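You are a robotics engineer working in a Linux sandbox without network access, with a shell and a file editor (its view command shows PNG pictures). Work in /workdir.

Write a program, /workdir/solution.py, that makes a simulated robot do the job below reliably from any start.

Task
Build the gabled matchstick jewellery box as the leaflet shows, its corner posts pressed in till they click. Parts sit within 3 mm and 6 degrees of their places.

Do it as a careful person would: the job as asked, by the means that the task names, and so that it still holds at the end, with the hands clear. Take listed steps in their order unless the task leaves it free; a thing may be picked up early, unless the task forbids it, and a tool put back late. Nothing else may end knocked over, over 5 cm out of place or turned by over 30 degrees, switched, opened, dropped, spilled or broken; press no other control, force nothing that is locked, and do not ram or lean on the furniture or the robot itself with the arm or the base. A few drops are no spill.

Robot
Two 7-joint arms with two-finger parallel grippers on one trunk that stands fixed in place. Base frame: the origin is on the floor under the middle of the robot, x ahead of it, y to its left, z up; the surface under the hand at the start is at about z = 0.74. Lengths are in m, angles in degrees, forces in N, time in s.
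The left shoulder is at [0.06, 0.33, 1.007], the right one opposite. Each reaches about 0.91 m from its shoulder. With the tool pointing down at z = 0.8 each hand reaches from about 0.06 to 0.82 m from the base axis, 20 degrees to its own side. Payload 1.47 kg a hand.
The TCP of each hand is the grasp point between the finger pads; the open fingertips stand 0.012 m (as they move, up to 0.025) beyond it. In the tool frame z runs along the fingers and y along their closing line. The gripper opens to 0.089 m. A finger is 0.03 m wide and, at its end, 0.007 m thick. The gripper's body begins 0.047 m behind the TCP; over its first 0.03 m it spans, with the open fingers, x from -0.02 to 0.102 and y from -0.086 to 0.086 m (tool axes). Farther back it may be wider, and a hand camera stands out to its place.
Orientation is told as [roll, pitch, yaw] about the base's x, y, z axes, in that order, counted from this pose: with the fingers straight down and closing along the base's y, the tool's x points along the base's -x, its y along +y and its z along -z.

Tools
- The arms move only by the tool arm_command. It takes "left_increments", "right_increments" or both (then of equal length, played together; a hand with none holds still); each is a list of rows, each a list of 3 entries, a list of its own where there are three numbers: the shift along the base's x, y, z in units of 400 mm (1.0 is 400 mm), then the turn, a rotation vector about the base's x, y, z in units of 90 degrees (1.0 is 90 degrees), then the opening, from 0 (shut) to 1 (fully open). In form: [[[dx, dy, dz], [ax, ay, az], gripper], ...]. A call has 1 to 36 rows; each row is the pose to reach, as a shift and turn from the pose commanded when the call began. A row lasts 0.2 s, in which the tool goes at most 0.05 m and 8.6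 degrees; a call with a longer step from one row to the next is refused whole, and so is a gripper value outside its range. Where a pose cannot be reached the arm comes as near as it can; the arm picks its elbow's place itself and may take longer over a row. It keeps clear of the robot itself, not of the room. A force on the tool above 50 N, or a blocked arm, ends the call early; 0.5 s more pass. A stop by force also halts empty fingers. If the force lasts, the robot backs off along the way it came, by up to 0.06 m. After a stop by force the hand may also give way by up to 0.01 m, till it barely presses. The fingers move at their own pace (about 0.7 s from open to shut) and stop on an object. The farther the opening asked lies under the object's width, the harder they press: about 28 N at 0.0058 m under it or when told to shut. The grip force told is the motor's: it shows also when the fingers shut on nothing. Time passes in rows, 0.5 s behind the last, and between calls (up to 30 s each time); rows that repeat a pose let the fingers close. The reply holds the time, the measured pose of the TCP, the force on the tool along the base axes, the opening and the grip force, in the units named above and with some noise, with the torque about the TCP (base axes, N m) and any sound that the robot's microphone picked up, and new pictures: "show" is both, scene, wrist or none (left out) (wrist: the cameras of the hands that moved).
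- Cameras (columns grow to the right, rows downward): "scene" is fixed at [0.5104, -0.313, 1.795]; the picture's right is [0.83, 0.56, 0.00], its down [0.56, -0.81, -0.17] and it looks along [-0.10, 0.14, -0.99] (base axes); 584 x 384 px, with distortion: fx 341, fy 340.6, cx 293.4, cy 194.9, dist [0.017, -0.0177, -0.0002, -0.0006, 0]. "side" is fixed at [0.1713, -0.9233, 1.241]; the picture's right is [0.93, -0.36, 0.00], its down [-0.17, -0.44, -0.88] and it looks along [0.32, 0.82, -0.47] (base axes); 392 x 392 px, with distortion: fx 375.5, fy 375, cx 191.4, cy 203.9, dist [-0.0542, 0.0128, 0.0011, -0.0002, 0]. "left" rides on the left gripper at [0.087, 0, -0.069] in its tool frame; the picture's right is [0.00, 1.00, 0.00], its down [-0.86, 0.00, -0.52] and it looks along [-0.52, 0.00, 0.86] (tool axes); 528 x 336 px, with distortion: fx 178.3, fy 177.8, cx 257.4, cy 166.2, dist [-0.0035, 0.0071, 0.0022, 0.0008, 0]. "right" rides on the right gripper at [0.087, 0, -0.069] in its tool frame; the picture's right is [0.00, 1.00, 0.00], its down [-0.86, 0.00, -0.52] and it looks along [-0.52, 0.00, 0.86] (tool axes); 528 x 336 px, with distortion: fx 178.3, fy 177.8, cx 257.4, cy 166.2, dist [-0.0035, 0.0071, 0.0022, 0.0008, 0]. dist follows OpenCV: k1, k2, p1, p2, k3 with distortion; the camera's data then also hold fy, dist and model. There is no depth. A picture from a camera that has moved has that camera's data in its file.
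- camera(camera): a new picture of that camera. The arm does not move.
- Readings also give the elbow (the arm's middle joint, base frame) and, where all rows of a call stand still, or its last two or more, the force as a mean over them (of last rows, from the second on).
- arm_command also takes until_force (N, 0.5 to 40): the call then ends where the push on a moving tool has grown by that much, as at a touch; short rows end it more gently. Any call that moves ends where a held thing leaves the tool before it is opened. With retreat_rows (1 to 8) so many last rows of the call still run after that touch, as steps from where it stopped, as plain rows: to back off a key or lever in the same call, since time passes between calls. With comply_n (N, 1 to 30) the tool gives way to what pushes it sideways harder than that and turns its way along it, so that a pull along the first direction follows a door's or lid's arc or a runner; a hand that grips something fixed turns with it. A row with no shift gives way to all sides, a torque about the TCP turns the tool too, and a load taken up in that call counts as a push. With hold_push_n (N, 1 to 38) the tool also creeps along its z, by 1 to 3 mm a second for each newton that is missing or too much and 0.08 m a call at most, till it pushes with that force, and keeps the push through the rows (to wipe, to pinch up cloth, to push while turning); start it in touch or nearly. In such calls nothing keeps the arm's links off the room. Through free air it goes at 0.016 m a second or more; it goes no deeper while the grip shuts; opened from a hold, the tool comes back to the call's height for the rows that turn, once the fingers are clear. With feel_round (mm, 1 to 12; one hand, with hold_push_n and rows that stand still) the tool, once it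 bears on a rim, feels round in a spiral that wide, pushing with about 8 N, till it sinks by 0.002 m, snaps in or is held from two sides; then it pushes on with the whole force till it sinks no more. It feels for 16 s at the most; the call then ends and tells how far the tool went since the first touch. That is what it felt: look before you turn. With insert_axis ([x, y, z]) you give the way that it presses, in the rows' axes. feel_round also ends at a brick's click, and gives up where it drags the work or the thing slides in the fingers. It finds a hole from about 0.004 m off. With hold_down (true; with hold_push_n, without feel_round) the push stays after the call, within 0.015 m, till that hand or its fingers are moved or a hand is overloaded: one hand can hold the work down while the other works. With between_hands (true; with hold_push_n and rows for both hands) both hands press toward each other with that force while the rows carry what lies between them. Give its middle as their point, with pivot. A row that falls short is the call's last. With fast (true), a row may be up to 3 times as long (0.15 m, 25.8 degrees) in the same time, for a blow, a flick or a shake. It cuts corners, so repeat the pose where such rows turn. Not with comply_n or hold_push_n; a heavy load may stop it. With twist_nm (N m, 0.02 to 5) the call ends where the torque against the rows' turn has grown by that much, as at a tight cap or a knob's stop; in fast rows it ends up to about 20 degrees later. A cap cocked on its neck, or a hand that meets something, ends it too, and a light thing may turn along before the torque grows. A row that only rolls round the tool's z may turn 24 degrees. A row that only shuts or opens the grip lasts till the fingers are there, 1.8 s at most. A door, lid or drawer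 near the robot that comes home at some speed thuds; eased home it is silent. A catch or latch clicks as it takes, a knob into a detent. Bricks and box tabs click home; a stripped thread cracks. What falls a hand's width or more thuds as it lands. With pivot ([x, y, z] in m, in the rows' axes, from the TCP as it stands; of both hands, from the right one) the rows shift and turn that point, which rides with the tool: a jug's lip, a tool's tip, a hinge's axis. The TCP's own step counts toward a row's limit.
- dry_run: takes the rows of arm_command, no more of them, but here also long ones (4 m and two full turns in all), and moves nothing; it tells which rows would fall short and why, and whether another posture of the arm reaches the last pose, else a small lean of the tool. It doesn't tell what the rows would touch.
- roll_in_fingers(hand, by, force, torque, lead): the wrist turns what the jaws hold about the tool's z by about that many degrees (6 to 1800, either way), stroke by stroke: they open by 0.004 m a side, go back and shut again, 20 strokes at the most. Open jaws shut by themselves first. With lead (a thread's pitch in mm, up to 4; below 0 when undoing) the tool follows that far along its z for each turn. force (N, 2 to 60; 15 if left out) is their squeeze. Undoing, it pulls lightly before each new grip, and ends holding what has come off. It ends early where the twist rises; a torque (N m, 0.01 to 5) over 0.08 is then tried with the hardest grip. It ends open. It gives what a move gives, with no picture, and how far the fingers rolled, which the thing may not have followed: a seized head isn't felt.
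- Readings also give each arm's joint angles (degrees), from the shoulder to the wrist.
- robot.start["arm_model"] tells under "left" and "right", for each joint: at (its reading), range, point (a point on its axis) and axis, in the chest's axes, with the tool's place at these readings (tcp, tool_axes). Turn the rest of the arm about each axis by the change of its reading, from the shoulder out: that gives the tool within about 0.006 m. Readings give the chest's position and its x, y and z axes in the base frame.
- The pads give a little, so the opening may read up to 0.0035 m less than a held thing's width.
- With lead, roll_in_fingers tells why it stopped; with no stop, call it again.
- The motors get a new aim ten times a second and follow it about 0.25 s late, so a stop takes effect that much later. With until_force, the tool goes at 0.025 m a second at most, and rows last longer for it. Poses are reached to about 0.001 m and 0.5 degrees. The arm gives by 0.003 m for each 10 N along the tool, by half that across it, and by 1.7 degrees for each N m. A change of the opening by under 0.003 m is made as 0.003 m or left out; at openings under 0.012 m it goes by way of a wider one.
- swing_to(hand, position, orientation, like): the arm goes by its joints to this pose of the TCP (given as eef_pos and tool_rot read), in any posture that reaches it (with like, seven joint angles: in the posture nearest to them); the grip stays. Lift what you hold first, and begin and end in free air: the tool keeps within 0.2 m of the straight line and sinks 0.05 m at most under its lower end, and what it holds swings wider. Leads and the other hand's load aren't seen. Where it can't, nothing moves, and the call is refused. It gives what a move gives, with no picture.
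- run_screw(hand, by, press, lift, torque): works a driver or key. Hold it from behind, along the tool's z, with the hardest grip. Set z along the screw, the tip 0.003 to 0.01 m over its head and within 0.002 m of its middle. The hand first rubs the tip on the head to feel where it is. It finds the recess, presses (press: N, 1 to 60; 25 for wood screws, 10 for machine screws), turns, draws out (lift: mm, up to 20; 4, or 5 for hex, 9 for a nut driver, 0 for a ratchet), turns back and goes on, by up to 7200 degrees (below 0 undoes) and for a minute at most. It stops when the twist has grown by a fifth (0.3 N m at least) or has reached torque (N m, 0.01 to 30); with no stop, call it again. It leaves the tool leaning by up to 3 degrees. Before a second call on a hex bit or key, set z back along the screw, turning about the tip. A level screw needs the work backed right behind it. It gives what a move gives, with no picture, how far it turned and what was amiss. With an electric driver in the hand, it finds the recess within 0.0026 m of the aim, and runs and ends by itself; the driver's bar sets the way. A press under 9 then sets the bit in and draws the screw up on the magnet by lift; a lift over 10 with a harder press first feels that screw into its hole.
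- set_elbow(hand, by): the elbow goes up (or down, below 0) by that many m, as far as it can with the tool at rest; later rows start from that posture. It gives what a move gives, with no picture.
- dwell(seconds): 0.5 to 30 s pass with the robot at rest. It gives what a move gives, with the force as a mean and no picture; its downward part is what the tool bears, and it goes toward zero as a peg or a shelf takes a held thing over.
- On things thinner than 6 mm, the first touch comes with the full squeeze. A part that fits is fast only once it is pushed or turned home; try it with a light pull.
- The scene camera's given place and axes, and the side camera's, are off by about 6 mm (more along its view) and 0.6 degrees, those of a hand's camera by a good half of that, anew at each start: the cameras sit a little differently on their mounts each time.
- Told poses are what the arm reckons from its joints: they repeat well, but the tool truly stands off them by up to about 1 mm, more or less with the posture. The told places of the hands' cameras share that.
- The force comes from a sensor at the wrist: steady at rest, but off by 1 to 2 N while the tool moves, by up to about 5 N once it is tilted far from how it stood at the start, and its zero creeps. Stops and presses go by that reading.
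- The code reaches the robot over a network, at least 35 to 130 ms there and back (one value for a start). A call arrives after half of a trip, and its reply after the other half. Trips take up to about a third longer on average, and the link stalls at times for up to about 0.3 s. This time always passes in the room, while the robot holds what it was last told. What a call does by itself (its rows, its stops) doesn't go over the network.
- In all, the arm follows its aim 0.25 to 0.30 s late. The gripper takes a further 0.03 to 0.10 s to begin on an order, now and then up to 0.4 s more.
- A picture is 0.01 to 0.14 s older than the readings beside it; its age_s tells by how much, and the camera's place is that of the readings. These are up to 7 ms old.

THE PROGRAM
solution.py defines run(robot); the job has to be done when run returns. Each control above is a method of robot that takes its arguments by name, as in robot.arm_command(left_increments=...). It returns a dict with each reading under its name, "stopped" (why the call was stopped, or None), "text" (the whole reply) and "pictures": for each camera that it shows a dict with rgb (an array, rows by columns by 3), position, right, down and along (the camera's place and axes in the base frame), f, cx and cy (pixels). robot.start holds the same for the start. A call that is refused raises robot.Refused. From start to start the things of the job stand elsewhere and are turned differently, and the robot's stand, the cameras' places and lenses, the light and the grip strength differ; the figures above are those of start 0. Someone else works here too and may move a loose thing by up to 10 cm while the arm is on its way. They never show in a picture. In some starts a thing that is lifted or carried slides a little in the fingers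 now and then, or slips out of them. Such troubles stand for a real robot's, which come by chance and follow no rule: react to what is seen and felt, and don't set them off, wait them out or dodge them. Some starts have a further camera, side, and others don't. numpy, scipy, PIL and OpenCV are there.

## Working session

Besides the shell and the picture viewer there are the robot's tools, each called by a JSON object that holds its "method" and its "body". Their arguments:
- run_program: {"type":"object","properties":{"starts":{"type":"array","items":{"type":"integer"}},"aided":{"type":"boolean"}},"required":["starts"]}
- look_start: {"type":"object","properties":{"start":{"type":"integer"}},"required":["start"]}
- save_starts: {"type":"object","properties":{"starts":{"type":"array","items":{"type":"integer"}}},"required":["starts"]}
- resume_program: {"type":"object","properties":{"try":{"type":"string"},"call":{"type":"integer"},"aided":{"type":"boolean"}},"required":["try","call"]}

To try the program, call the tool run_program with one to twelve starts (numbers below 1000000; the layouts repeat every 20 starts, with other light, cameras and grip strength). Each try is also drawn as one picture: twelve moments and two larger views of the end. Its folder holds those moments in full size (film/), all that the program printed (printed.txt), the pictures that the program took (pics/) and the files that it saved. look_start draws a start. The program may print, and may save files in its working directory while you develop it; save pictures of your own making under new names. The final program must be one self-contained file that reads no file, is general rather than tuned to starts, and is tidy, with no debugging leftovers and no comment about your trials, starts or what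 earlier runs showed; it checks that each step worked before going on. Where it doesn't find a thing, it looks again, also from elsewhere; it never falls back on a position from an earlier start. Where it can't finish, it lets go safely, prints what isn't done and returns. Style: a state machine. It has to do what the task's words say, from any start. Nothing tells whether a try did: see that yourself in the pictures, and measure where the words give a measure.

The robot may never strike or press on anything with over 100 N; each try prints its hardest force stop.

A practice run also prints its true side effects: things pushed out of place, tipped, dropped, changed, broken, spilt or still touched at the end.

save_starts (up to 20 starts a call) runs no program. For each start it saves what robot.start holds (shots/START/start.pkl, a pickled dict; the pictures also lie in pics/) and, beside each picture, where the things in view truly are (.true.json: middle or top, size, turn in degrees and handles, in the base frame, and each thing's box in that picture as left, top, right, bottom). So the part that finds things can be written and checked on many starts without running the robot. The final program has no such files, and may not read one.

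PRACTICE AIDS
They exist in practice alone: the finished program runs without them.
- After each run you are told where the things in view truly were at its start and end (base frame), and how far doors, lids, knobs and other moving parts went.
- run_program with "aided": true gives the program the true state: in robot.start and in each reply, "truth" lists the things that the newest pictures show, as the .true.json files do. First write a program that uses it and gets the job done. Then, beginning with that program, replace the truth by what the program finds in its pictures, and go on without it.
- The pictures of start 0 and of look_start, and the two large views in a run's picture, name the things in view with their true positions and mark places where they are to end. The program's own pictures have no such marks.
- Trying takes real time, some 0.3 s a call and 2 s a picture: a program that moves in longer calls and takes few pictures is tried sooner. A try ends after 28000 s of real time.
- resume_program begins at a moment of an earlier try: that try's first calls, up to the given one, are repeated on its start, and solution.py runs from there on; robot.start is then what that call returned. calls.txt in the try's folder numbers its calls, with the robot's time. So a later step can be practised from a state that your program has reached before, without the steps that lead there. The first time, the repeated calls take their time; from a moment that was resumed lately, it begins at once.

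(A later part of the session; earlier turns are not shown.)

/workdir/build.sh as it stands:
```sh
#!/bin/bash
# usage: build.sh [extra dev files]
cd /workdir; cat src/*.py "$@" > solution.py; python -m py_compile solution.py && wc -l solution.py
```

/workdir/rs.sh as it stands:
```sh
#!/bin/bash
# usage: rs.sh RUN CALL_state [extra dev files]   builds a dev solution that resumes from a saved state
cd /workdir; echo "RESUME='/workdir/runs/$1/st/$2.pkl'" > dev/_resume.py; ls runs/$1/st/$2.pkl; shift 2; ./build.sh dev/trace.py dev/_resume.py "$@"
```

```bash
cd /workdir
cut -c1-230 runs/018_start9/log.txt | grep -v "choose\|grasp \|carry \|release\|verify $" | head -170
```

```text
#0 0s begin 
#5 6s survey 
#52 114s approach post right cost 0.2 lean 0/0 w 18 open 34/34 at [423. 240. 794.] to [662. -55. 767.]
    pick post share 0.83 off [0.25 0.15 0.01] [ 0.    0.   -0.22] shift [-1.05  1.22  0.05] true-seen [  0.1 155.3   0.2] tilt 0 001_pick.jpg
    closed w 18.0 F [-0.5  0.   0.1] before [-0.33 -0.13  0.39  0.22  0.03  0.23] after [-0.43  0.07  0.29  0.22  0.03 -0.27]
#65 171s align watchers 2
    measure share 0.71 n 142 slide [ 0.62  1.36 -0.4   0.1  -0.16 -0.11] +- [0.24 0.21 0.19] off [ 0.73  0.68 23.91] [ 0.15 -0.02  0.15] true-seen [-239.5  449.1  -29.9] tilt 0 002_measure.jpg
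    measure share 0.56 n 118 slide [ 0.14  0.94 -0.17  0.29  0.31 -0.12] +- [0.25 0.24 0.18] off [-0.39 -0.23 11.39] [0.62 0.14 0.15] true-seen [-238.4  450.   -17.4] tilt 0 003_measure.jpg
#74 183s enter 
    insert h 7.19 F [0.1 0.  0.7] M [ 0.02  0.03 -0.01] lat [ 0.04 -0.  ]
    insert h 4.59 F [-0.1  0.   0.1] M [0.   0.01 0.  ] lat [-0.26  0.3 ]
#76 189s insert 
    insert h 0.69 F [-0.1 -0.2  1.5] M [ 0.03 -0.01  0.01] lat [0.35 0.1 ]
#79 198s press 
    insert h 0.56 F [0.2 0.1 0.8] M [-0.02  0.03  0.01] lat [0.86 0.19]
    insert h 0.46 F [-0.2 -0.1  9.1] M [-0.02  0.04  0.02] lat [2.38 0.6 ]
      #84 arm_command  ['heard: snap']
    insert h -0.24 F [-3.9 -2.  15.6] M [-0.1   0.11  0.01] lat [2.89 0.5 ]
    verify post share 0.77 off [-0.05 -0.06 -0.45] [ 0.31  0.31 -1.19] shift [-0.23 -0.06 -0.  ] true-seen [-238.7  449.9   -5.6] tilt 0 004_verify.jpg
#88 216s approach post left cost 0.3 lean 0/0 w 18 open 34/34 at [422. 396. 794.] to [662. 105. 767.]
    pick post share 0.80 off [0.53 0.11 0.  ] [0.   0.   1.17] shift [-0.05  0.87 -0.02] true-seen [-0.  -1.   0.3] tilt 0 005_pick.jpg
    closed w 18.0 F [0.1 0.  0.3] before [-0.49 -0.17  0.55  0.06  0.04 -0.09] after [-0.59 -0.27  0.65  0.06  0.04 -0.09]
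#106 253s align watchers 2
    measure share 0.62 n 142 slide [ 0.2  -0.09 -0.09  0.33 -0.31 -0.15] +- [0.2  0.19 0.2 ] off [ 0.5   0.03 24.05] [0.22 0.34 0.25] true-seen [-0.6 -0.4  0.1] tilt 0 006_measure.jpg
    measure share 0.52 n 109 slide [ 0.29 -0.08  0.8   0.27 -0.34 -0.  ] +- [0.22 0.23 0.2 ] off [ 0.03 -0.01 10.29] [ 0.18 -0.04 -0.37] true-seen [-1.2 -0.3 -0.1] tilt 0 007_measure.jpg
#116 267s enter 
    insert h 7.79 F [0.1 0.1 0.3] M [-0.03  0.02  0.  ] lat [-0.15  0.09]
    insert h 5.69 F [0.  0.  0.2] M [-0.01  0.01  0.01] lat [0.16 0.39]
#118 273s insert 
    insert h 1.59 F [-1.6  0.7  5. ] M [0.03 0.17 0.02] lat [0.15 0.01]
#123 289s press 
    insert h 1.74 F [-0.6 -0.1  2.9] M [0.05 0.01 0.  ] lat [ 0.02 -0.14]
    insert h 1.74 F [-1.4  0.1  9.8] M [0.14 0.08 0.  ] lat [ 1.75 -0.25]
      #128 arm_command  ['heard: snap']
    insert h 0.84 F [-4.4  1.5 16.7] M [ 0.15  0.16 -0.01] lat [ 2.06 -0.35]
    verify post share 0.70 off [ 0.24 -0.27 -0.14] [0.42 0.1  0.04] shift [ 0.8  -0.87 -0.17] true-seen [-0.5 -0.1  0.3] tilt 0 008_verify.jpg
#132 307s approach post left cost 0.3 lean 0/0 w 18 open 34/34 at [423. 292. 794.] to [577. -55. 767.]
    pick post share 0.82 off [0.45 0.44 0.  ] [ 0.   -0.    1.55] shift [-0.28  0.75 -0.35] true-seen [ 239.  -187.     6.2] tilt 0 009_pick.jpg
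    closed w 18.0 F [-0.3  0.1  0. ] before [ 0.46 -0.55  0.18  0.15  0.21  0.16] after [ 0.46 -0.55  0.08  0.15  0.21  0.16]
#149 339s align watchers 2
    measure share 0.58 n 124 slide [-0.23 -0.08  0.71  0.12 -0.53  0.16] +- [0.21 0.19 0.2 ] off [ 1.05 -0.53 22.47] [0.19 0.48 0.08] true-seen [ 84.1 160.5 -22.6] tilt 0 010_measure.jpg
    measure share 0.54 n 112 slide [-0.04  0.13  0.95  0.22 -0.5   0.04] +- [0.22 0.22 0.19] off [ 0.54 -0.6  11.67] [ 0.3  -0.05  0.18] true-seen [ 84.6 160.5 -11.6] tilt 0 011_measure.jpg
#161 354s enter 
    insert h 7.67 F [-0.6 -0.2  1.1] M [ 0.   -0.03  0.01] lat [0.55 0.07]
    insert h 7.67 F [-2.1  1.   5.2] M [0.08 0.05 0.03] lat [ 0.55 -0.02]
    insert h 7.57 F [-2.4  1.1  9.7] M [0.13 0.09 0.03] lat [ 0.86 -0.13]
      #165 arm_command stopped in row 8 (left hand): it sank and bears again, or is held from ['the left tool went since the first touch: [0.0001, 0.0015, -0.0066]']
    insert h 1.38 F [-0.3  0.   1.2] M [-0.03  0.02  0.01] lat [ 1.28 -0.03]
#165 373s insert 
    insert h 1.28 F [-1.7  1.2  4.7] M [0.04 0.09 0.02] lat [ 1.27 -0.12]
#169 383s press 
    insert h 1.62 F [-0.2  0.4  2.2] M [-0.02  0.04  0.  ] lat [ 1.26 -0.69]
    insert h 1.42 F [-1.1  0.7 10.1] M [ 0.04  0.1  -0.01] lat [ 1.27 -1.31]
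      #174 arm_command  ['heard: snap']
    insert h 0.42 F [-4.7  3.2 17.1] M [ 0.13  0.27 -0.01] lat [ 1.27 -1.31]
    verify post share 0.76 off [ 0.3   0.11 -0.35] [ 0.39 -0.23  0.64] shift [ 0.58 -0.89 -0.33] true-seen [ 84.9 159.8   0.4] tilt 0 012_verify.jpg
#178 400s approach post left cost 0.3 lean 0/0 w 18 open 34/34 at [422. 344. 794.] to [577. 105. 767.]
    pick post share 0.77 off [0.56 0.19 0.  ] [0.   0.   0.65] shift [-0.41  0.95 -0.16] true-seen [ 239.  -238.9    6.3] tilt 0 013_pick.jpg
    closed w 18.0 F [ 0.2 -0.1  0.2] before [-0.15 -0.01 -0.08  0.1   0.14 -0.2 ] after [-0.15 -0.11  0.02  0.1   0.14 -0.2 ]
#194 431s align watchers 2
    measure share 0.55 n 106 slide [-0.19  0.13 -0.01  0.22 -0.35  0.01] +- [0.24 0.23 0.23] off [ 0.68 -0.87 23.67] [0.33 0.19 0.05] true-seen [ 84.5   0.1 -23.6] tilt 0 014_measure.jpg
    measure share 0.48 n 91 slide [-0.01 -0.05  0.14  0.26 -0.29  0.07] +- [0.24 0.23 0.2 ] off [-0.15  0.27 11.25] [-0.16 -0.08 -0.07] true-seen [ 85.3  -1.  -11.1] tilt 0 015_measure.jpg
#202 441s enter 
    insert h 7.65 F [-0.3  0.   0.3] M [ 0.01 -0.03  0.  ] lat [0.09 0.08]
    insert h 5.75 F [ 0.1 -0.4  0.2] M [0.06 0.03 0.01] lat [0.39 0.08]
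#204 445s insert 
    insert h 0.55 F [-1.2  0.1  3.8] M [0.09 0.05 0.  ] lat [0.57 0.08]
#208 454s press 
    insert h 1.34 F [-0.4  0.5  3.3] M [-0.04  0.01  0.  ] lat [-0.12 -0.01]
    insert h 1.24 F [-1.6  1.  11.4] M [ 0.04  0.09 -0.01] lat [ 1.9  -0.72]
      #213 arm_command  ['heard: snap']
    insert h 0.44 F [-5.6  2.5 18.8] M [0.12 0.26 0.01] lat [ 1.89 -0.82]
    verify post share 0.76 off [ 0.21  0.15 -0.18] [ 0.25 -0.17 -0.17] shift [ 0.23 -0.14 -0.29] true-seen [85.  -0.9  0.3] tilt 0 016_verify.jpg
#217 470s approach dish left cost 2.8 lean 0/0 w 34 open 50/50 at [ 446. -235.  763.] to [619. -21. 758.]
    pick dish share 0.98 off [ 0.2  -0.21 -0.01] [0.   0.   0.36] shift [-0.65 -1.45 -0.14] true-seen [0.2 0.3 0.3] tilt 0 017_pick.jpg
    closed w 33.9 F [ 0.1 -0.1  0.1] before [-0.14  0.19 -0.08 -0.09  0.11 -0.19] after [-0.23  0.15  0.12 -0.09  0.11 -0.19]
#235 499s align watchers 2
    measure share 0.48 n 219 slide [ 0.33 -0.19 -0.08  0.19 -0.01  0.18] +- [0.11 0.08 0.12] off [ 0.8   0.07 99.5 ] [-0.1  0.1 -0.3] true-seen [-0.4 -0.4  0.3] tilt 0 018_measure.jpg
    measure share 0.40 n 158 slide [ 0.25 -0.26  0.15  0.15 -0.14 -0.2 ] +- [0.09 0.1  0.18] off [-0.3   0.24 12.3 ] [-0.15  0.27  0.6 ] true-seen [-0.5 -0.5  0.5] tilt 0 019_measure.jpg
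#247 513s enter 
    insert h 7.90 F [-0.2 -0.1  0.4] M [ 0.01 -0.05 -0.01] lat [ 0.49 -0.03]
    insert h 7.90 F [-0.8 -0.1  2.4] M [ 0.06 -0.08  0.  ] lat [ 0.66 -0.13]
    insert h -1.20 F [-0.8 -0.2  2.8] M [ 0.    0.03 -0.02] lat [-0.35  0.63]
#250 520s insert 
    insert h -1.20 F [-0.6 -0.4  2.8] M [ 0.    0.01 -0.01] lat [-0.35  0.63]
    verify dish share 0.92 off [ 0.23  0.59 -1.21] [-0.34 -0.23 -0.24] shift [ 1.06 -0.74 -0.42] true-seen [-1.   0.1  1. ] tilt 0 020_verify.jpg
#257 530s approach dish right cost 3.0 lean 0/0 w 34 open 50/50 at [ 406. -371.  763.] to [620.  72. 757.]
    pick dish share 0.92 off [-0.26 -0.05 -0.  ] [ 0.   -0.   -0.25] shift [ 0.59 -0.98  0.09] true-seen [0.7 0.3 0.4] tilt 0 021_pick.jpg
    closed w 33.9 F [0.  0.1 0.3] before [-0.04 -0.42 -0.19  0.06 -0.06  0.12] after [-0.12 -0.6  -0.2   0.06 -0.06  0.12]
#275 557s align watchers 2
    measure share 0.49 n 168 slide [ 0.5   0.71 -0.39  0.05 -0.23 -0.21] +- [0.13 0.1  0.16] off [ 1.33  0.44 99.16] [0.01 0.07 0.26] true-seen [-0.6 -1.   0.7] tilt 0 022_measure.jpg
    measure share 0.39 n 128 slide [ 0.11  1.03  0.16  0.05 -0.57 -0.19] +- [0.12 0.13 0.22] off [-0.79 -0.21 11.52] [0.03 0.36 0.3 ] true-seen [ 0.3 -0.4  1.3] tilt 0 023_measure.jpg
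#290 575s enter 
    insert h 8.52 F [-0.2  0.2  0. ] M [-0.03 -0.02  0.  ] lat [0.74 0.29]
    insert h 7.82 F [-1.9 -0.8  3.1] M [-0.01 -0.04  0.  ] lat [0.6  0.68]
    insert h -0.98 F [-0.3  0.4  2.3] M [-0.07  0.02 -0.01] lat [-1.16 -0.74]
#293 583s insert 
    insert h -0.97 F [0.2 0.7 2.6] M [-0.07  0.02 -0.01] lat [-1.26 -0.8 ]
    verify dish share 0.95 off [-0.94 -0.3  -1.37] [-0.08  0.21 -0.09] shift [ 0.85  2.38 -0.71] true-seen [-0.5 -1.3  1.2] tilt 0 024_verify.jpg
#300 592s approach cushion right cost 4.4 lean 0/0 w 50 open 66/66 at [ 396. -139.  762.] to [619.  26. 757.]
    pick cushion share 0.71 off [-0.24  0.53  0.02] [-0.   -0.   -0.07] shift [-1.38 -0.09  0.64] true-seen [ 0.2 -0.2  0.7] tilt 0 025_pick.jpg
    closed w 50.1 F [-0.1 -0.1  0. ] before [-0.04  0.12 -0.38  0.14  0.    0.08] after [-0.04  0.12 -0.18  0.14  0.    0.08]
#319 627s align watchers 2
    measure share 0.56 n 130 slide [ 0.4   1.14 -0.51  0.01  0.05 -0.06] +- [0.21 0.25 0.3 ] off [ 0.69  1.35 37.42] [-0.08 -0.11 -0.13] true-seen [-0.8  0.5  0.9] tilt 0 026_measure.jpg
    measure share 0.60 n 127 slide [ 0.67  0.97 -0.49 -0.02  0.14 -0.04] +- [0.19 0.22 0.27] off [-0.06  0.43 12.04] [ 0.13 -0.25 -0.17] true-seen [-0.  -0.6  1.3] tilt 0 027_measure.jpg
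#331 643s enter 
    insert h 8.24 F [-0.1 -0.4  0.2] M [ 0.02 -0.03  0.  ] lat [0.26 0.46]
    insert h 7.95 F [-1.3 -1.6  3.3] M [0.04 0.01 0.06] lat [0.57 0.32]
    insert h -1.16 F [-0.9 -0.9  8.7] M [-0.17  0.19 -0.02] lat [0.15 0.76]
#334 652s insert 
    insert h -1.16 F [-1.2 -1.   8.7] M [-0.17  0.13 -0.01] lat [0.25 0.76]
    verify cushion share 0.62 off [-0.69  0.51 -0.76] [ 1.73  0.68 -0.67] shift [-0.6   0.3  -0.46] true-seen [-0.4 -0.7  1.1] tilt 0 028_verify.jpg
#343 669s approach long wall left cost 0.1 lean 0/0 w 5 open 21/21 at [677. 296. 788.] to [662.  25. 767.]
    pick long wall share 0.88 off [ 0.67 -0.08  0.  ] [0. 0. 0.] shift [ 0.38  0.6  -0.  ] true-seen [-0.7 -0.7 -0.2] tilt 0 029_pick.jpg
    closed w 5.1 F [0.2 0.  0.1] before [-0.32  0.38 -0.05  0.02  0.12 -0.05] after [-0.32  0.28  0.05  0.12  0.12 -0.05]
#361 699s align watchers 2
    measure share 0.72 n 232 slide [-0.22  0.36 -0.38 -0.6   0.16  0.12] +- [0.19 0.17 0.11] off [ 0.25  0.45 90.06] [ 0.04 -0.68 -0.16] true-seen [-0.8 -0.7 -0.3] tilt 0 030_measure.jpg
    measure share 0.74 n 236 slide [ 0.11  0.39 -0.18 -0.55  0.22  0.07] +- [0.18 0.16 0.11] off [-0.05  0.13 77.5 ] [ 0.15  0.19 -0.12] true-seen [-0.5 -0.3  0.2] tilt 1 031_measure.jpg
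#372 710s enter 
    insert h 73.80 F [ 0.   0.2 -0.1] M [-0.03  0.02 -0.01] lat [0.13 0.12]
    insert h 71.40 F [0.3 0.1 0. ] M [-0.02  0.    0.01] lat [0.23 0.21]
#374 714s insert 
    insert h 2.90 F [ 0.   0.3 -0.1] M [-0.04  0.01  0.01] lat [ 0.58 -0.19]
    insert h -0.20 F [-0.1  0.1  1. ] M [-0.08 -0.04  0.  ] lat [ 0.48 -0.09]
    verify long wall share 0.93 off [ 0.54 -0.34 -0.95] [ 0.06 -1.14  0.08] shift [-0.22  0.29 -0.58] true-seen [-1.1  0.2  0.6] tilt 0 032_verify.jpg
#381 731s approach long wall left cost 0.3 lean 10/10 w 5 open 21/21 at [630. 296. 788.] to [577.  25. 767.]
    pick long wall share 0.66 off [ 0.45  0.2  -0.  ] [0.  0.  0.1] shift [0.15 0.47 0.12] true-seen [-0.4 -0.8 -0.3] tilt 0 033_pick.jpg
    closed w 5.1 F [ 0.  -0.1  0.1] before [-0.21 -0.42  0.19  0.07 -0.11 -0.22] after [-0.33 -0.42  0.11  0.07 -0.11 -0.22]
#394 761s align watchers 2
    measure share 0.66 n 243 slide [-0.24  0.61 -0.1  -0.61  0.23 -0.09] +- [0.18 0.15 0.09] off [ 1.07 -0.06 89.42] [-0.03 -0.63  0.04] true-seen [-1.4 -0.3  0.3] tilt 0 034_measure.jpg
    measure share 0.73 n 274 slide [-0.37  0.35 -0.23 -0.55  0.1   0.17] +- [0.17 0.14 0.1 ] off [-0.32 -0.03 77.61] [-0.19 -0.08 -0.19] true-seen [-1.  -0.4  0.1] tilt 1 035_measure.jpg
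#407 778s enter 
    insert h 73.49 F [0.4 0.  0.2] M [-0.03  0.02  0.  ] lat [-0.13  0.19]
    insert h 71.39 F [ 2.2 -0.3 -0.4] M [ 0.   -0.11  0.02] lat [0.12 0.27]
#409 783s insert 
    insert h 3.70 F [ 1.2 -0.7  0.2] M [-0.04 -0.01  0.01] lat [ 0.44 -0.3 ]
    insert h 0.31 F [-0.3  1.4  3.8] M [-0.16  0.03  0.01] lat [ 0.64 -0.47]
    verify long wall share 0.86 off [-0.12 -0.75 -0.85] [-0.37 -0.24  0.06] shift [-0.25  0.21 -0.51] true-seen [-0.2  0.3  0.6] tilt 0 036_verify.jpg
#417 812s approach end wall left cost 0.2 lean 0/0 w 5 open 21/21 at [583. 351. 788.] to [619. -55. 767.]
    pick end wall share 0.49 off [0.76 0.06 0.  ] [-0.    0.    1.74] shift [0.1  0.83 0.44] true-seen [-1.  -0.9 -0.3] tilt 0 037_pick.jpg
    closed w 5.1 F [-3.1  0.2  0.9] before [-0.47 -0.24  0.12 -0.18  0.16 -0.24] after [-0.48  0.36  0.02 -0.18  0.16 -0.54]
#432 847s align watchers 2
    measure share 0.59 n 98 slide [-0.25 -0.25 -0.76  0.03  0.15  0.14] +- [0.19 0.19 0.17] off [ 0.18  0.23 90.38] [ 0.08 -0.07  0.08] true-seen [-0.5 -0.2  0.1] tilt 0 038_measure.jpg
    measure share 0.35 n 60 slide [-0.19 -0.21 -0.5   0.05  0.09  0.15] +- [0.19 0.2  0.19] off [ 0.18  0.05 77.35] [0.11 0.01 0.06] true-seen [-0.6  0.1  0. ] tilt 0 039_measure.jpg
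#440 857s enter 
    insert h 73.45 F [0.  0.3 0.4] M [-0.04 -0.01  0.  ] lat [ 0.57 -0.08]
    insert h 72.75 F [-0.7  0.6  2.3] M [-0.03 -0.04  0.  ] lat [ 0.46 -0.58]
    search [0.8 0. ]
    insert h 73.45 F [ 0.1 -0.2 -0.2] M [0.03 0.03 0.  ] lat [-0.63  0.02]
    insert h 71.35 F [ 0.1 -0.1  0.2] M [0.   0.01 0.01] lat [-0.66  0.02]
#446 866s insert 
    insert h 3.15 F [0.  0.  0.2] M [0.   0.01 0.  ] lat [-0.61  0.32]
    insert h -0.15 F [ 0.3 -0.1  1.8] M [-0.04  0.    0.02] lat [-0.4  -0.18]
    verify end wall share 0.67 off [-0.2  -0.01 -0.49] [-0.4  -0.27 -0.09] shift [ 0.84 -1.18 -0.44] true-seen [-0.2  0.1 -0.1] tilt 0 040_verify.jpg
#453 882s approach end wall left cost 0.3 lean 0/0 w 5 open 21/21 at [583. 240. 788.] to [619. 105. 767.]
    pick end wall share 0.34 off [ 0.77 -0.19  0.  ] [-0.    0.   -1.71] shift [0.33 0.72 0.41] true-seen [-0.8 -0.2 -0.3] tilt 0 041_pick.jpg
#458 890s inspect 
#469 904s approach end wall left cost 0.3 lean 0/0 w 5 open 21/21 at [583. 241. 788.] to [619. 105. 767.]
    pick end wall share 0.37 off [ 0.57 -0.95  0.  ] [-0.    0.   -1.73] shift [0.11 0.54 0.49] true-seen [-0.9  0.2 -0.4] tilt 0 042_pick.jpg
#475 911s inspect 
#486 925s approach end wall left cost 0.3 lean 0/0 w 5 open 21/21 at [583. 241. 788.] to [619. 105. 767.]
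    pick end wall share 0.42 off [ 0.57 -0.43  0.  ] [-0.    0.   -1.98] shift [0.43 0.71 0.45] true-seen [-0.9 -0.3 -0.4] tilt 0 043_pick.jpg
    closed w 5.7 F [ 0.  -0.2  0. ] before [0.27 0.19 0.04 0.16 0.   0.12] after [0.17 0.2  0.04 0.16 0.   0.62]
#501 949s align watchers 2
    measure share 0.78 n 167 slide [-0.05 -0.43 -0.6   0.33 -0.04  0.31] +- [0.16 0.19 0.15] off [ 0.94 -0.85 89.98] [ 0.41  0.14 -0.34] true-seen [-0.4 -0.6  0.2] tilt 0 044_measure.jpg
    measure share 0.80 n 166 slide [-0.31 -0.15 -0.46  0.53  0.08  0.46] +- [0.16 0.2  0.17] off [ 0.77  0.8  77.19] [ 0.64 -0.25  0.04] true-seen [-0.2 -0.4 -0.1] tilt 0 045_measure.jpg
#513 963s enter 
    insert h 73.09 F [-0.4 -0.1  0.2] M [ 0.02 -0.06  0.  ] lat [-0.09 -0.21]
    insert h 71.59 F [-0.2  0.2  0.6] M [ 0.02 -0.04 -0.01] lat [-0.09 -0.21]
#515 966s insert 
```

```bash
cd /workdir && cut -c1-230 runs/018_start9/log.txt | tail -14; echo; cut -c1-230 runs/018_start5/log.txt | tail -22;  echo; cut -c1-230 runs/018_start7/log.txt | tail -34; echo; cut -c1-230 runs/018_start0/log.txt | tail -30
```

```text
    insert h 2.69 F [ 0.3 -0.5  0.6] M [ 0.07  0.   -0.04] lat [-0.23 -0.07]
    insert h -0.11 F [ 0.3 -0.1  0.2] M [ 0.01 -0.02 -0.04] lat [-0.23  0.03]
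#517 979s release 
#519 983s verify 
    verify end wall share 0.57 off [-0.01  0.08 -0.83] [-0.03 -0.31  0.03] shift [ 0.93 -0.14 -0.54] true-seen [-0.5 -0.7 -0.1] tilt 0 046_verify.jpg
#522 985s choose 
#522 986s approach lid right cost 0.5 lean 10/10 w 14 open 30/30 at [462.  25. 769.] to [619.  26. 843.]
    pick lid share 0.78 off [ 0.73 -0.16  0.12] [0.01 0.01 0.15] shift [-0.06  0.43  0.7 ] true-seen [-0.7 -0.2 -0.4] tilt 0 047_pick.jpg
#529 994s grasp 
    closed w 14.1 F [0. 0. 0.] before [ 0.44  0.05 -0.41 -0.25 -0.03 -0.01] after [ 0.43 -0.05 -0.32 -0.15 -0.03 -0.01]
#532 999s carry 
      #533 arm_command stopped in row 2 (right hand): the held thing left the tool; the comma []
    HITCH the right hand could not rise
END #533 1001s left ['lid', 'gable', 'gable', 'roof panel', 'roof panel', 'ridge', 'finial', 'finial']

#397 811s approach end wall left cost 0.4 lean 0/0 w 5 open 21/21 at [482. 240. 788.] to [518. -55. 767.]
    pick end wall share 0.46 off [0.02 0.13 0.  ] [-0.    0.   -1.11] shift [-0.55 -0.06  0.19] true-seen [ 0.8 -0.1 -0.2] tilt 0 037_pick.jpg
#405 831s grasp 
    closed w 5.3 F [-0.2 -0.1  0.1] before [ 0.46 -0.23 -0.11 -0.2   0.21  0.18] after [ 0.16 -0.23 -0.01 -0.1   0.01  0.08]
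#408 838s carry 
#414 850s align watchers 2
    measure share 0.60 n 83 slide [ 0.14 -0.39 -0.98  0.12 -0.03  0.08] +- [0.21 0.19 0.21] off [ 1.77  0.62 90.52] [ 0.2   0.08 -0.2 ] true-seen [-0.   0.2  0.3] tilt 0 038_measure.jpg
    measure share 0.17 n 25 slide [ 0.85 -0.71  0.12  0.    0.33 -0.12] +- [0.41 0.39 0.36] off [ 1.34  0.21 76.66] [-0.14 -0.24  0.24] true-seen [-0.6  0.6 -6. ] tilt 1 039_measure.jpg
    measure share 0.19 n 29 slide [ 0.78 -0.76  0.11  0.02  0.34 -0.11] +- [0.37 0.39 0.35] off [ 0.47 -0.29 77.58] [ 0.15  0.04 -0.15] true-seen [-1.5  0.1 -5.4] tilt 1 040_measure.jpg
#434 891s enter 
    insert h 72.88 F [ 0.  -0.4  0.1] M [0.   0.   0.01] lat [-0.31 -0.36]
    insert h 71.78 F [-0.1 -0.4  0.3] M [ 0.   -0.02  0.01] lat [-0.42 -0.26]
#436 897s insert 
    insert h 5.27 F [ 1.  -0.5  2. ] M [ 0.02 -0.04  0.  ] lat [ 0.71 -0.06]
      #438 arm_command stopped in row 8 (left hand): the force on the tool changed by as much []
    insert h 5.38 F [-1.7 -0.1 -0.1] M [ 0.04  0.09 -0.02] lat [ 0.62 -0.25]
      #439 arm_command stopped in row 7 (left hand): the force on the tool changed by as much []
    insert h 5.28 F [-2.3 -0.1 -0.3] M [0.05 0.14 0.  ] lat [ 0.72 -0.25]
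      #440 arm_command stopped in row 7 (left hand): the force on the tool changed by as much []
    insert h 5.28 F [-3.1  0.1 -0.2] M [0.06 0.12 0.  ] lat [ 0.71 -0.35]
    HITCH the end wall stuck on its way in
END #440 925s left ['end wall', 'end wall', 'lid', 'gable', 'gable', 'roof panel', 'roof panel', 'ridge', 'finial', 'finial']

      #92 arm_command  ['heard: snap']
    insert h 1.15 F [-6.1 -2.8 26.1] M [-0.14  0.24 -0.01] lat [4.68 1.23]
#93 233s verify 
    verify post share 0.75 off [ 0.04 -0.03 -0.31] [ 0.14 -0.18 -1.02] shift [-0.78  0.32  0.77] true-seen [-239.2  449.8   -5.4] tilt 0 004_verify.jpg
#96 236s choose 
#96 238s approach post right cost 0.2 lean 0/0 w 18 open 34/34 at [372. 242. 794.] to [612.  55. 767.]
    pick post share 0.78 off [0.12 0.62 0.  ] [ 0.   -0.    0.55] shift [-1.71  0.51  0.18] true-seen [  0.5 102.9   0.2] tilt 0 005_pick.jpg
#103 249s grasp 
    closed w 17.9 F [-0.6  0.3  0.3] before [-0.17 -0.26  0.66 -0.17 -0.1  -0.01] after [-0.17 -0.06  0.56 -0.27 -0.1  -0.01]
#106 259s carry 
#112 275s align watchers 2
    measure share 0.57 n 127 slide [ 0.02  1.01  0.01  0.27 -0.25 -0.1 ] +- [0.23 0.22 0.22] off [-0.72  0.18 23.67] [-0.06  0.48  0.28] true-seen [-238.   289.3  -29.3] tilt 0 006_measure.jpg
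    measure share 0.50 n 108 slide [-0.02  0.99  0.15  0.37  0.19 -0.1 ] +- [0.24 0.24 0.21] off [ 0.14 -0.57 11.35] [ 0.1   0.17 -0.22] true-seen [-238.9  290.   -17.1] tilt 0 007_measure.jpg
#124 293s enter 
    insert h 7.65 F [0.1 0.4 0.4] M [-0.01  0.    0.  ] lat [ 0.34 -0.2 ]
    insert h 7.55 F [-1.2 -0.6  3.6] M [-0.07  0.07  0.  ] lat [0.33 0.  ]
    insert h 7.55 F [-2.5 -1.3  9.7] M [-0.13  0.14  0.01] lat [0.54 0.21]
      #128 arm_command stopped in row 8 (right hand): it sank and bears again, or is held fro ['the right tool went since the first touch: [-0.0006, 0.0002, -0.0076]', 'heard: snap']
    insert h -0.25 F [-0.1  0.   0.9] M [ 0.05 -0.06  0.  ] lat [-0.38  0.25]
#128 313s insert 
    insert h -0.35 F [-0.8 -0.5  2.6] M [ 0.01 -0.04  0.  ] lat [-0.38  0.24]
#129 315s release 
#132 321s press 
    insert h 0.98 F [-1.  -0.6  2.6] M [-0.01 -0.03 -0.01] lat [1.51 0.06]
    insert h 0.88 F [-2.4 -2.7  9.3] M [-0.05  0.05  0.  ] lat [2.03 0.26]
    insert h 1.28 F [-3.2 -3.2 15.4] M [-0.06  0.07  0.02] lat [2.3  0.25]
    insert h 1.08 F [-3.8 -3.4 22.6] M [0.03 0.03 0.01] lat [1.45 0.02]
    insert h 0.98 F [-3.8 -3.1 28.6] M [ 0.08 -0.04  0.  ] lat [ 1.21 -0.12]
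    insert h 0.98 F [-3.5 -2.9 32. ] M [ 0.1  -0.04 -0.01] lat [ 1.08 -0.12]
    insert h 0.98 F [-3.7 -2.7 35.5] M [ 0.09 -0.03 -0.01] lat [ 1.3  -0.02]
    insert h 0.98 F [-3.7 -2.6 38.2] M [ 0.11 -0.03 -0.01] lat [ 1.07 -0.23]
    insert h 1.08 F [-3.7 -2.4 41.8] M [ 0.14 -0.07 -0.01] lat [ 0.83 -0.44]
    HITCH the post did not click
END #144 355s left ['post', 'post', 'post', 'dish', 'dish', 'cushion', 'long wall', 'long wall', 'end wall', 'end wall', 'lid', 'gable', 'gable', 'roof panel', 'roof panel', 'ridge', 'finial', 'finial']

#164 402s verify 
    verify post share 0.62 off [ 0.29  0.18 -0.22] [ 0.24 -0.05 -0.56] shift [-0.52  1.25 -0.39] true-seen [-153.5  450.2   -6.1] tilt 0 012_verify.jpg
#167 405s choose 
#167 405s approach post right cost 0.2 lean 0/0 w 18 open 34/34 at [372. 245. 794.] to [526. -45. 767.]
    pick post share 0.63 off [ 0.13 -0.75  0.  ] [ 0.   -0.    2.12] shift [-0.3   0.68 -1.21] true-seen [0.9 0.6 0.3] tilt 0 013_pick.jpg
#174 418s grasp 
    closed w 18.0 F [-0.1  1.4  0.1] before [-0.34  0.21 -0.48 -0.    0.02 -0.13] after [-0.55  0.5   0.92 -0.2   0.02 -0.13]
#177 426s carry 
#182 438s align watchers 2
    measure share 0.56 n 113 slide [ 0.08  1.36 -0.47  0.38  0.05  0.14] +- [0.2  0.19 0.22] off [ 1.2  -0.26 23.55] [ 0.27 -0.02 -0.29] true-seen [0.7 0.7 0.4] tilt 0 014_measure.jpg
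    measure share 0.53 n 105 slide [ 0.01  1.54 -0.24  0.32  0.3   0.16] +- [0.22 0.2  0.18] off [ 0.54  0.04 11.27] [-0.08  0.32 -0.29] true-seen [0.3 0.4 0.8] tilt 1 015_measure.jpg
#194 454s enter 
    insert h 7.17 F [-0.1 -0.2  0.2] M [ 0.02 -0.02  0.01] lat [ 0.34 -0.01]
    insert h 6.97 F [-0.5 -0.3  2. ] M [ 0.05 -0.03  0.  ] lat [0.45 0.2 ]
    insert h 0.17 F [-2.6 -2.  10.8] M [-0.04  0.12  0.01] lat [1.32 0.28]
#197 463s insert 
      #198 arm_command  ['heard: snap']
    insert h -0.73 F [-3.5 -2.  10.9] M [ 0.02  0.01 -0.01] lat [ 0.43 -0.21]
#198 466s release 
#202 473s press 
    insert h 0.46 F [0.  0.  2.1] M [-0.02 -0.02 -0.01] lat [-0.33 -0.96]
    insert h 0.36 F [-2.9 -1.8 11.7] M [-0.09  0.02  0.  ] lat [-0.01 -0.76]
    insert h 0.36 F [-4.3 -2.7 20.7] M [-0.12 -0.03 -0.03] lat [-0.26 -0.87]
    insert h 0.76 F [-3.  -2.  27.2] M [-0.05 -0.12  0.  ] lat [-1.21 -1.23]
    insert h 0.76 F [-4.1 -2.4 31.9] M [-0.02 -0.12 -0.02] lat [-1.34 -1.23]
    insert h 0.66 F [-5.  -2.7 37. ] M [-0.06 -0.14 -0.01] lat [-1.28 -1.66]
    insert h 0.86 F [-3.3 -1.6 39.1] M [ 0.   -0.2  -0.01] lat [-1.72 -2.09]
    insert h 0.86 F [-4.  -2.4 43.7] M [ 0.   -0.23  0.  ] lat [-1.84 -2.1 ]
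    HITCH the post did not click
END #213 493s left ['post', 'dish', 'dish', 'cushion', 'long wall', 'long wall', 'end wall', 'end wall', 'lid', 'gable', 'gable', 'roof panel', 'roof panel', 'ridge', 'finial', 'finial']
```

```bash
cd /workdir
df -h /workdir | tail -1; python - <<'E'
import cv2,numpy as np
r=lambda s,n: cv2.imread(f'runs/018_start{s}/{n}.jpg')
a=np.hstack([r(9,'041_pick'),r(9,'025_pick'),r(9,'047_pick')])
b=np.hstack([r(9,'023_measure'),r(9,'028_verify')[:,600:]])
c=np.hstack([r(5,'039_measure'),r(9,'039_measure')[:,600:]])
cv2.imwrite('v/a.png',np.vstack([a,b,c]))
E
```

```text
/dev/vda        252G  2.0G   80G   3% /
```

View /workdir/v/a.png

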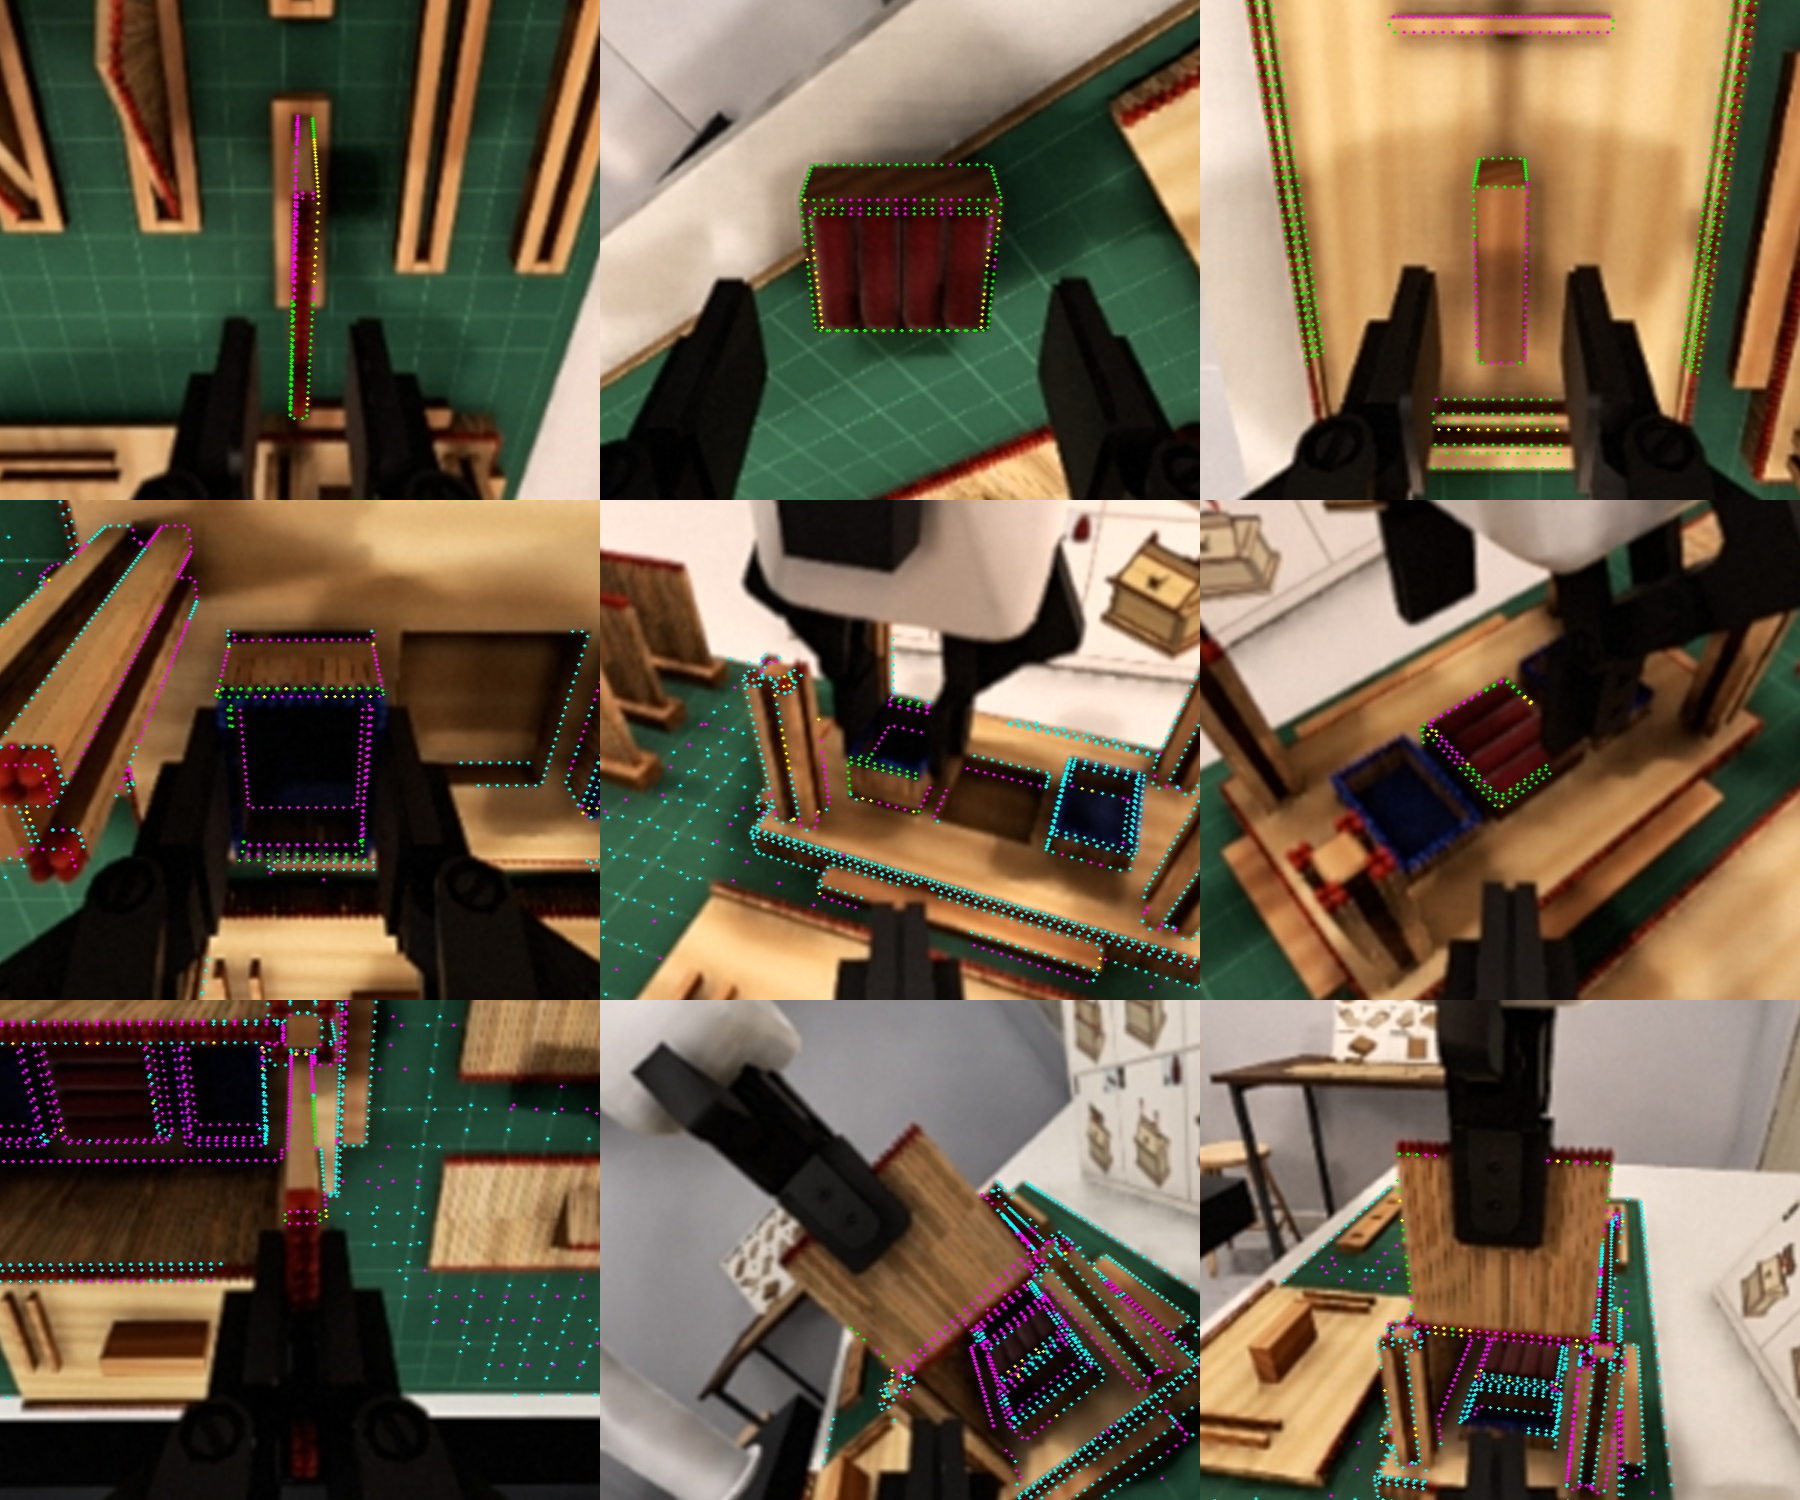

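```bash
cd /workdir && python - <<'E'
import cv2,numpy as np,glob
fs=sorted(glob.glob('runs/018_start9/pics/*.png'))
fs=[f for f in fs if '/000_' not in f]
print(len(fs))
calls=[l.split() for l in open('runs/018_start9/calls.txt')]
cam=[int(c[0]) for c in calls if c[-1]=='camera']
m=dict(zip(cam,fs))
sel=[m[c] for c in cam if c in (364,397,435,504)]
print(sel)
ims=[]
for f in sel:
    im=cv2.imread(f)[40:240,160:360]
    ims.append((255*(cv2.resize(im,None,fx=4,fy=4,interpolation=cv2.INTER_CUBIC)/255.)**0.8).astype(np.uint8))
cv2.imwrite('v/a.png',np.vstack([np.hstack(ims[:2]),np.hstack(ims[2:4])]))
E
```

```text
99
['runs/018_start9/pics/405_right.png', 'runs/018_start9/pics/440_right.png', 'runs/018_start9/pics/479_right.png', 'runs/018_start9/pics/551_right.png']
```

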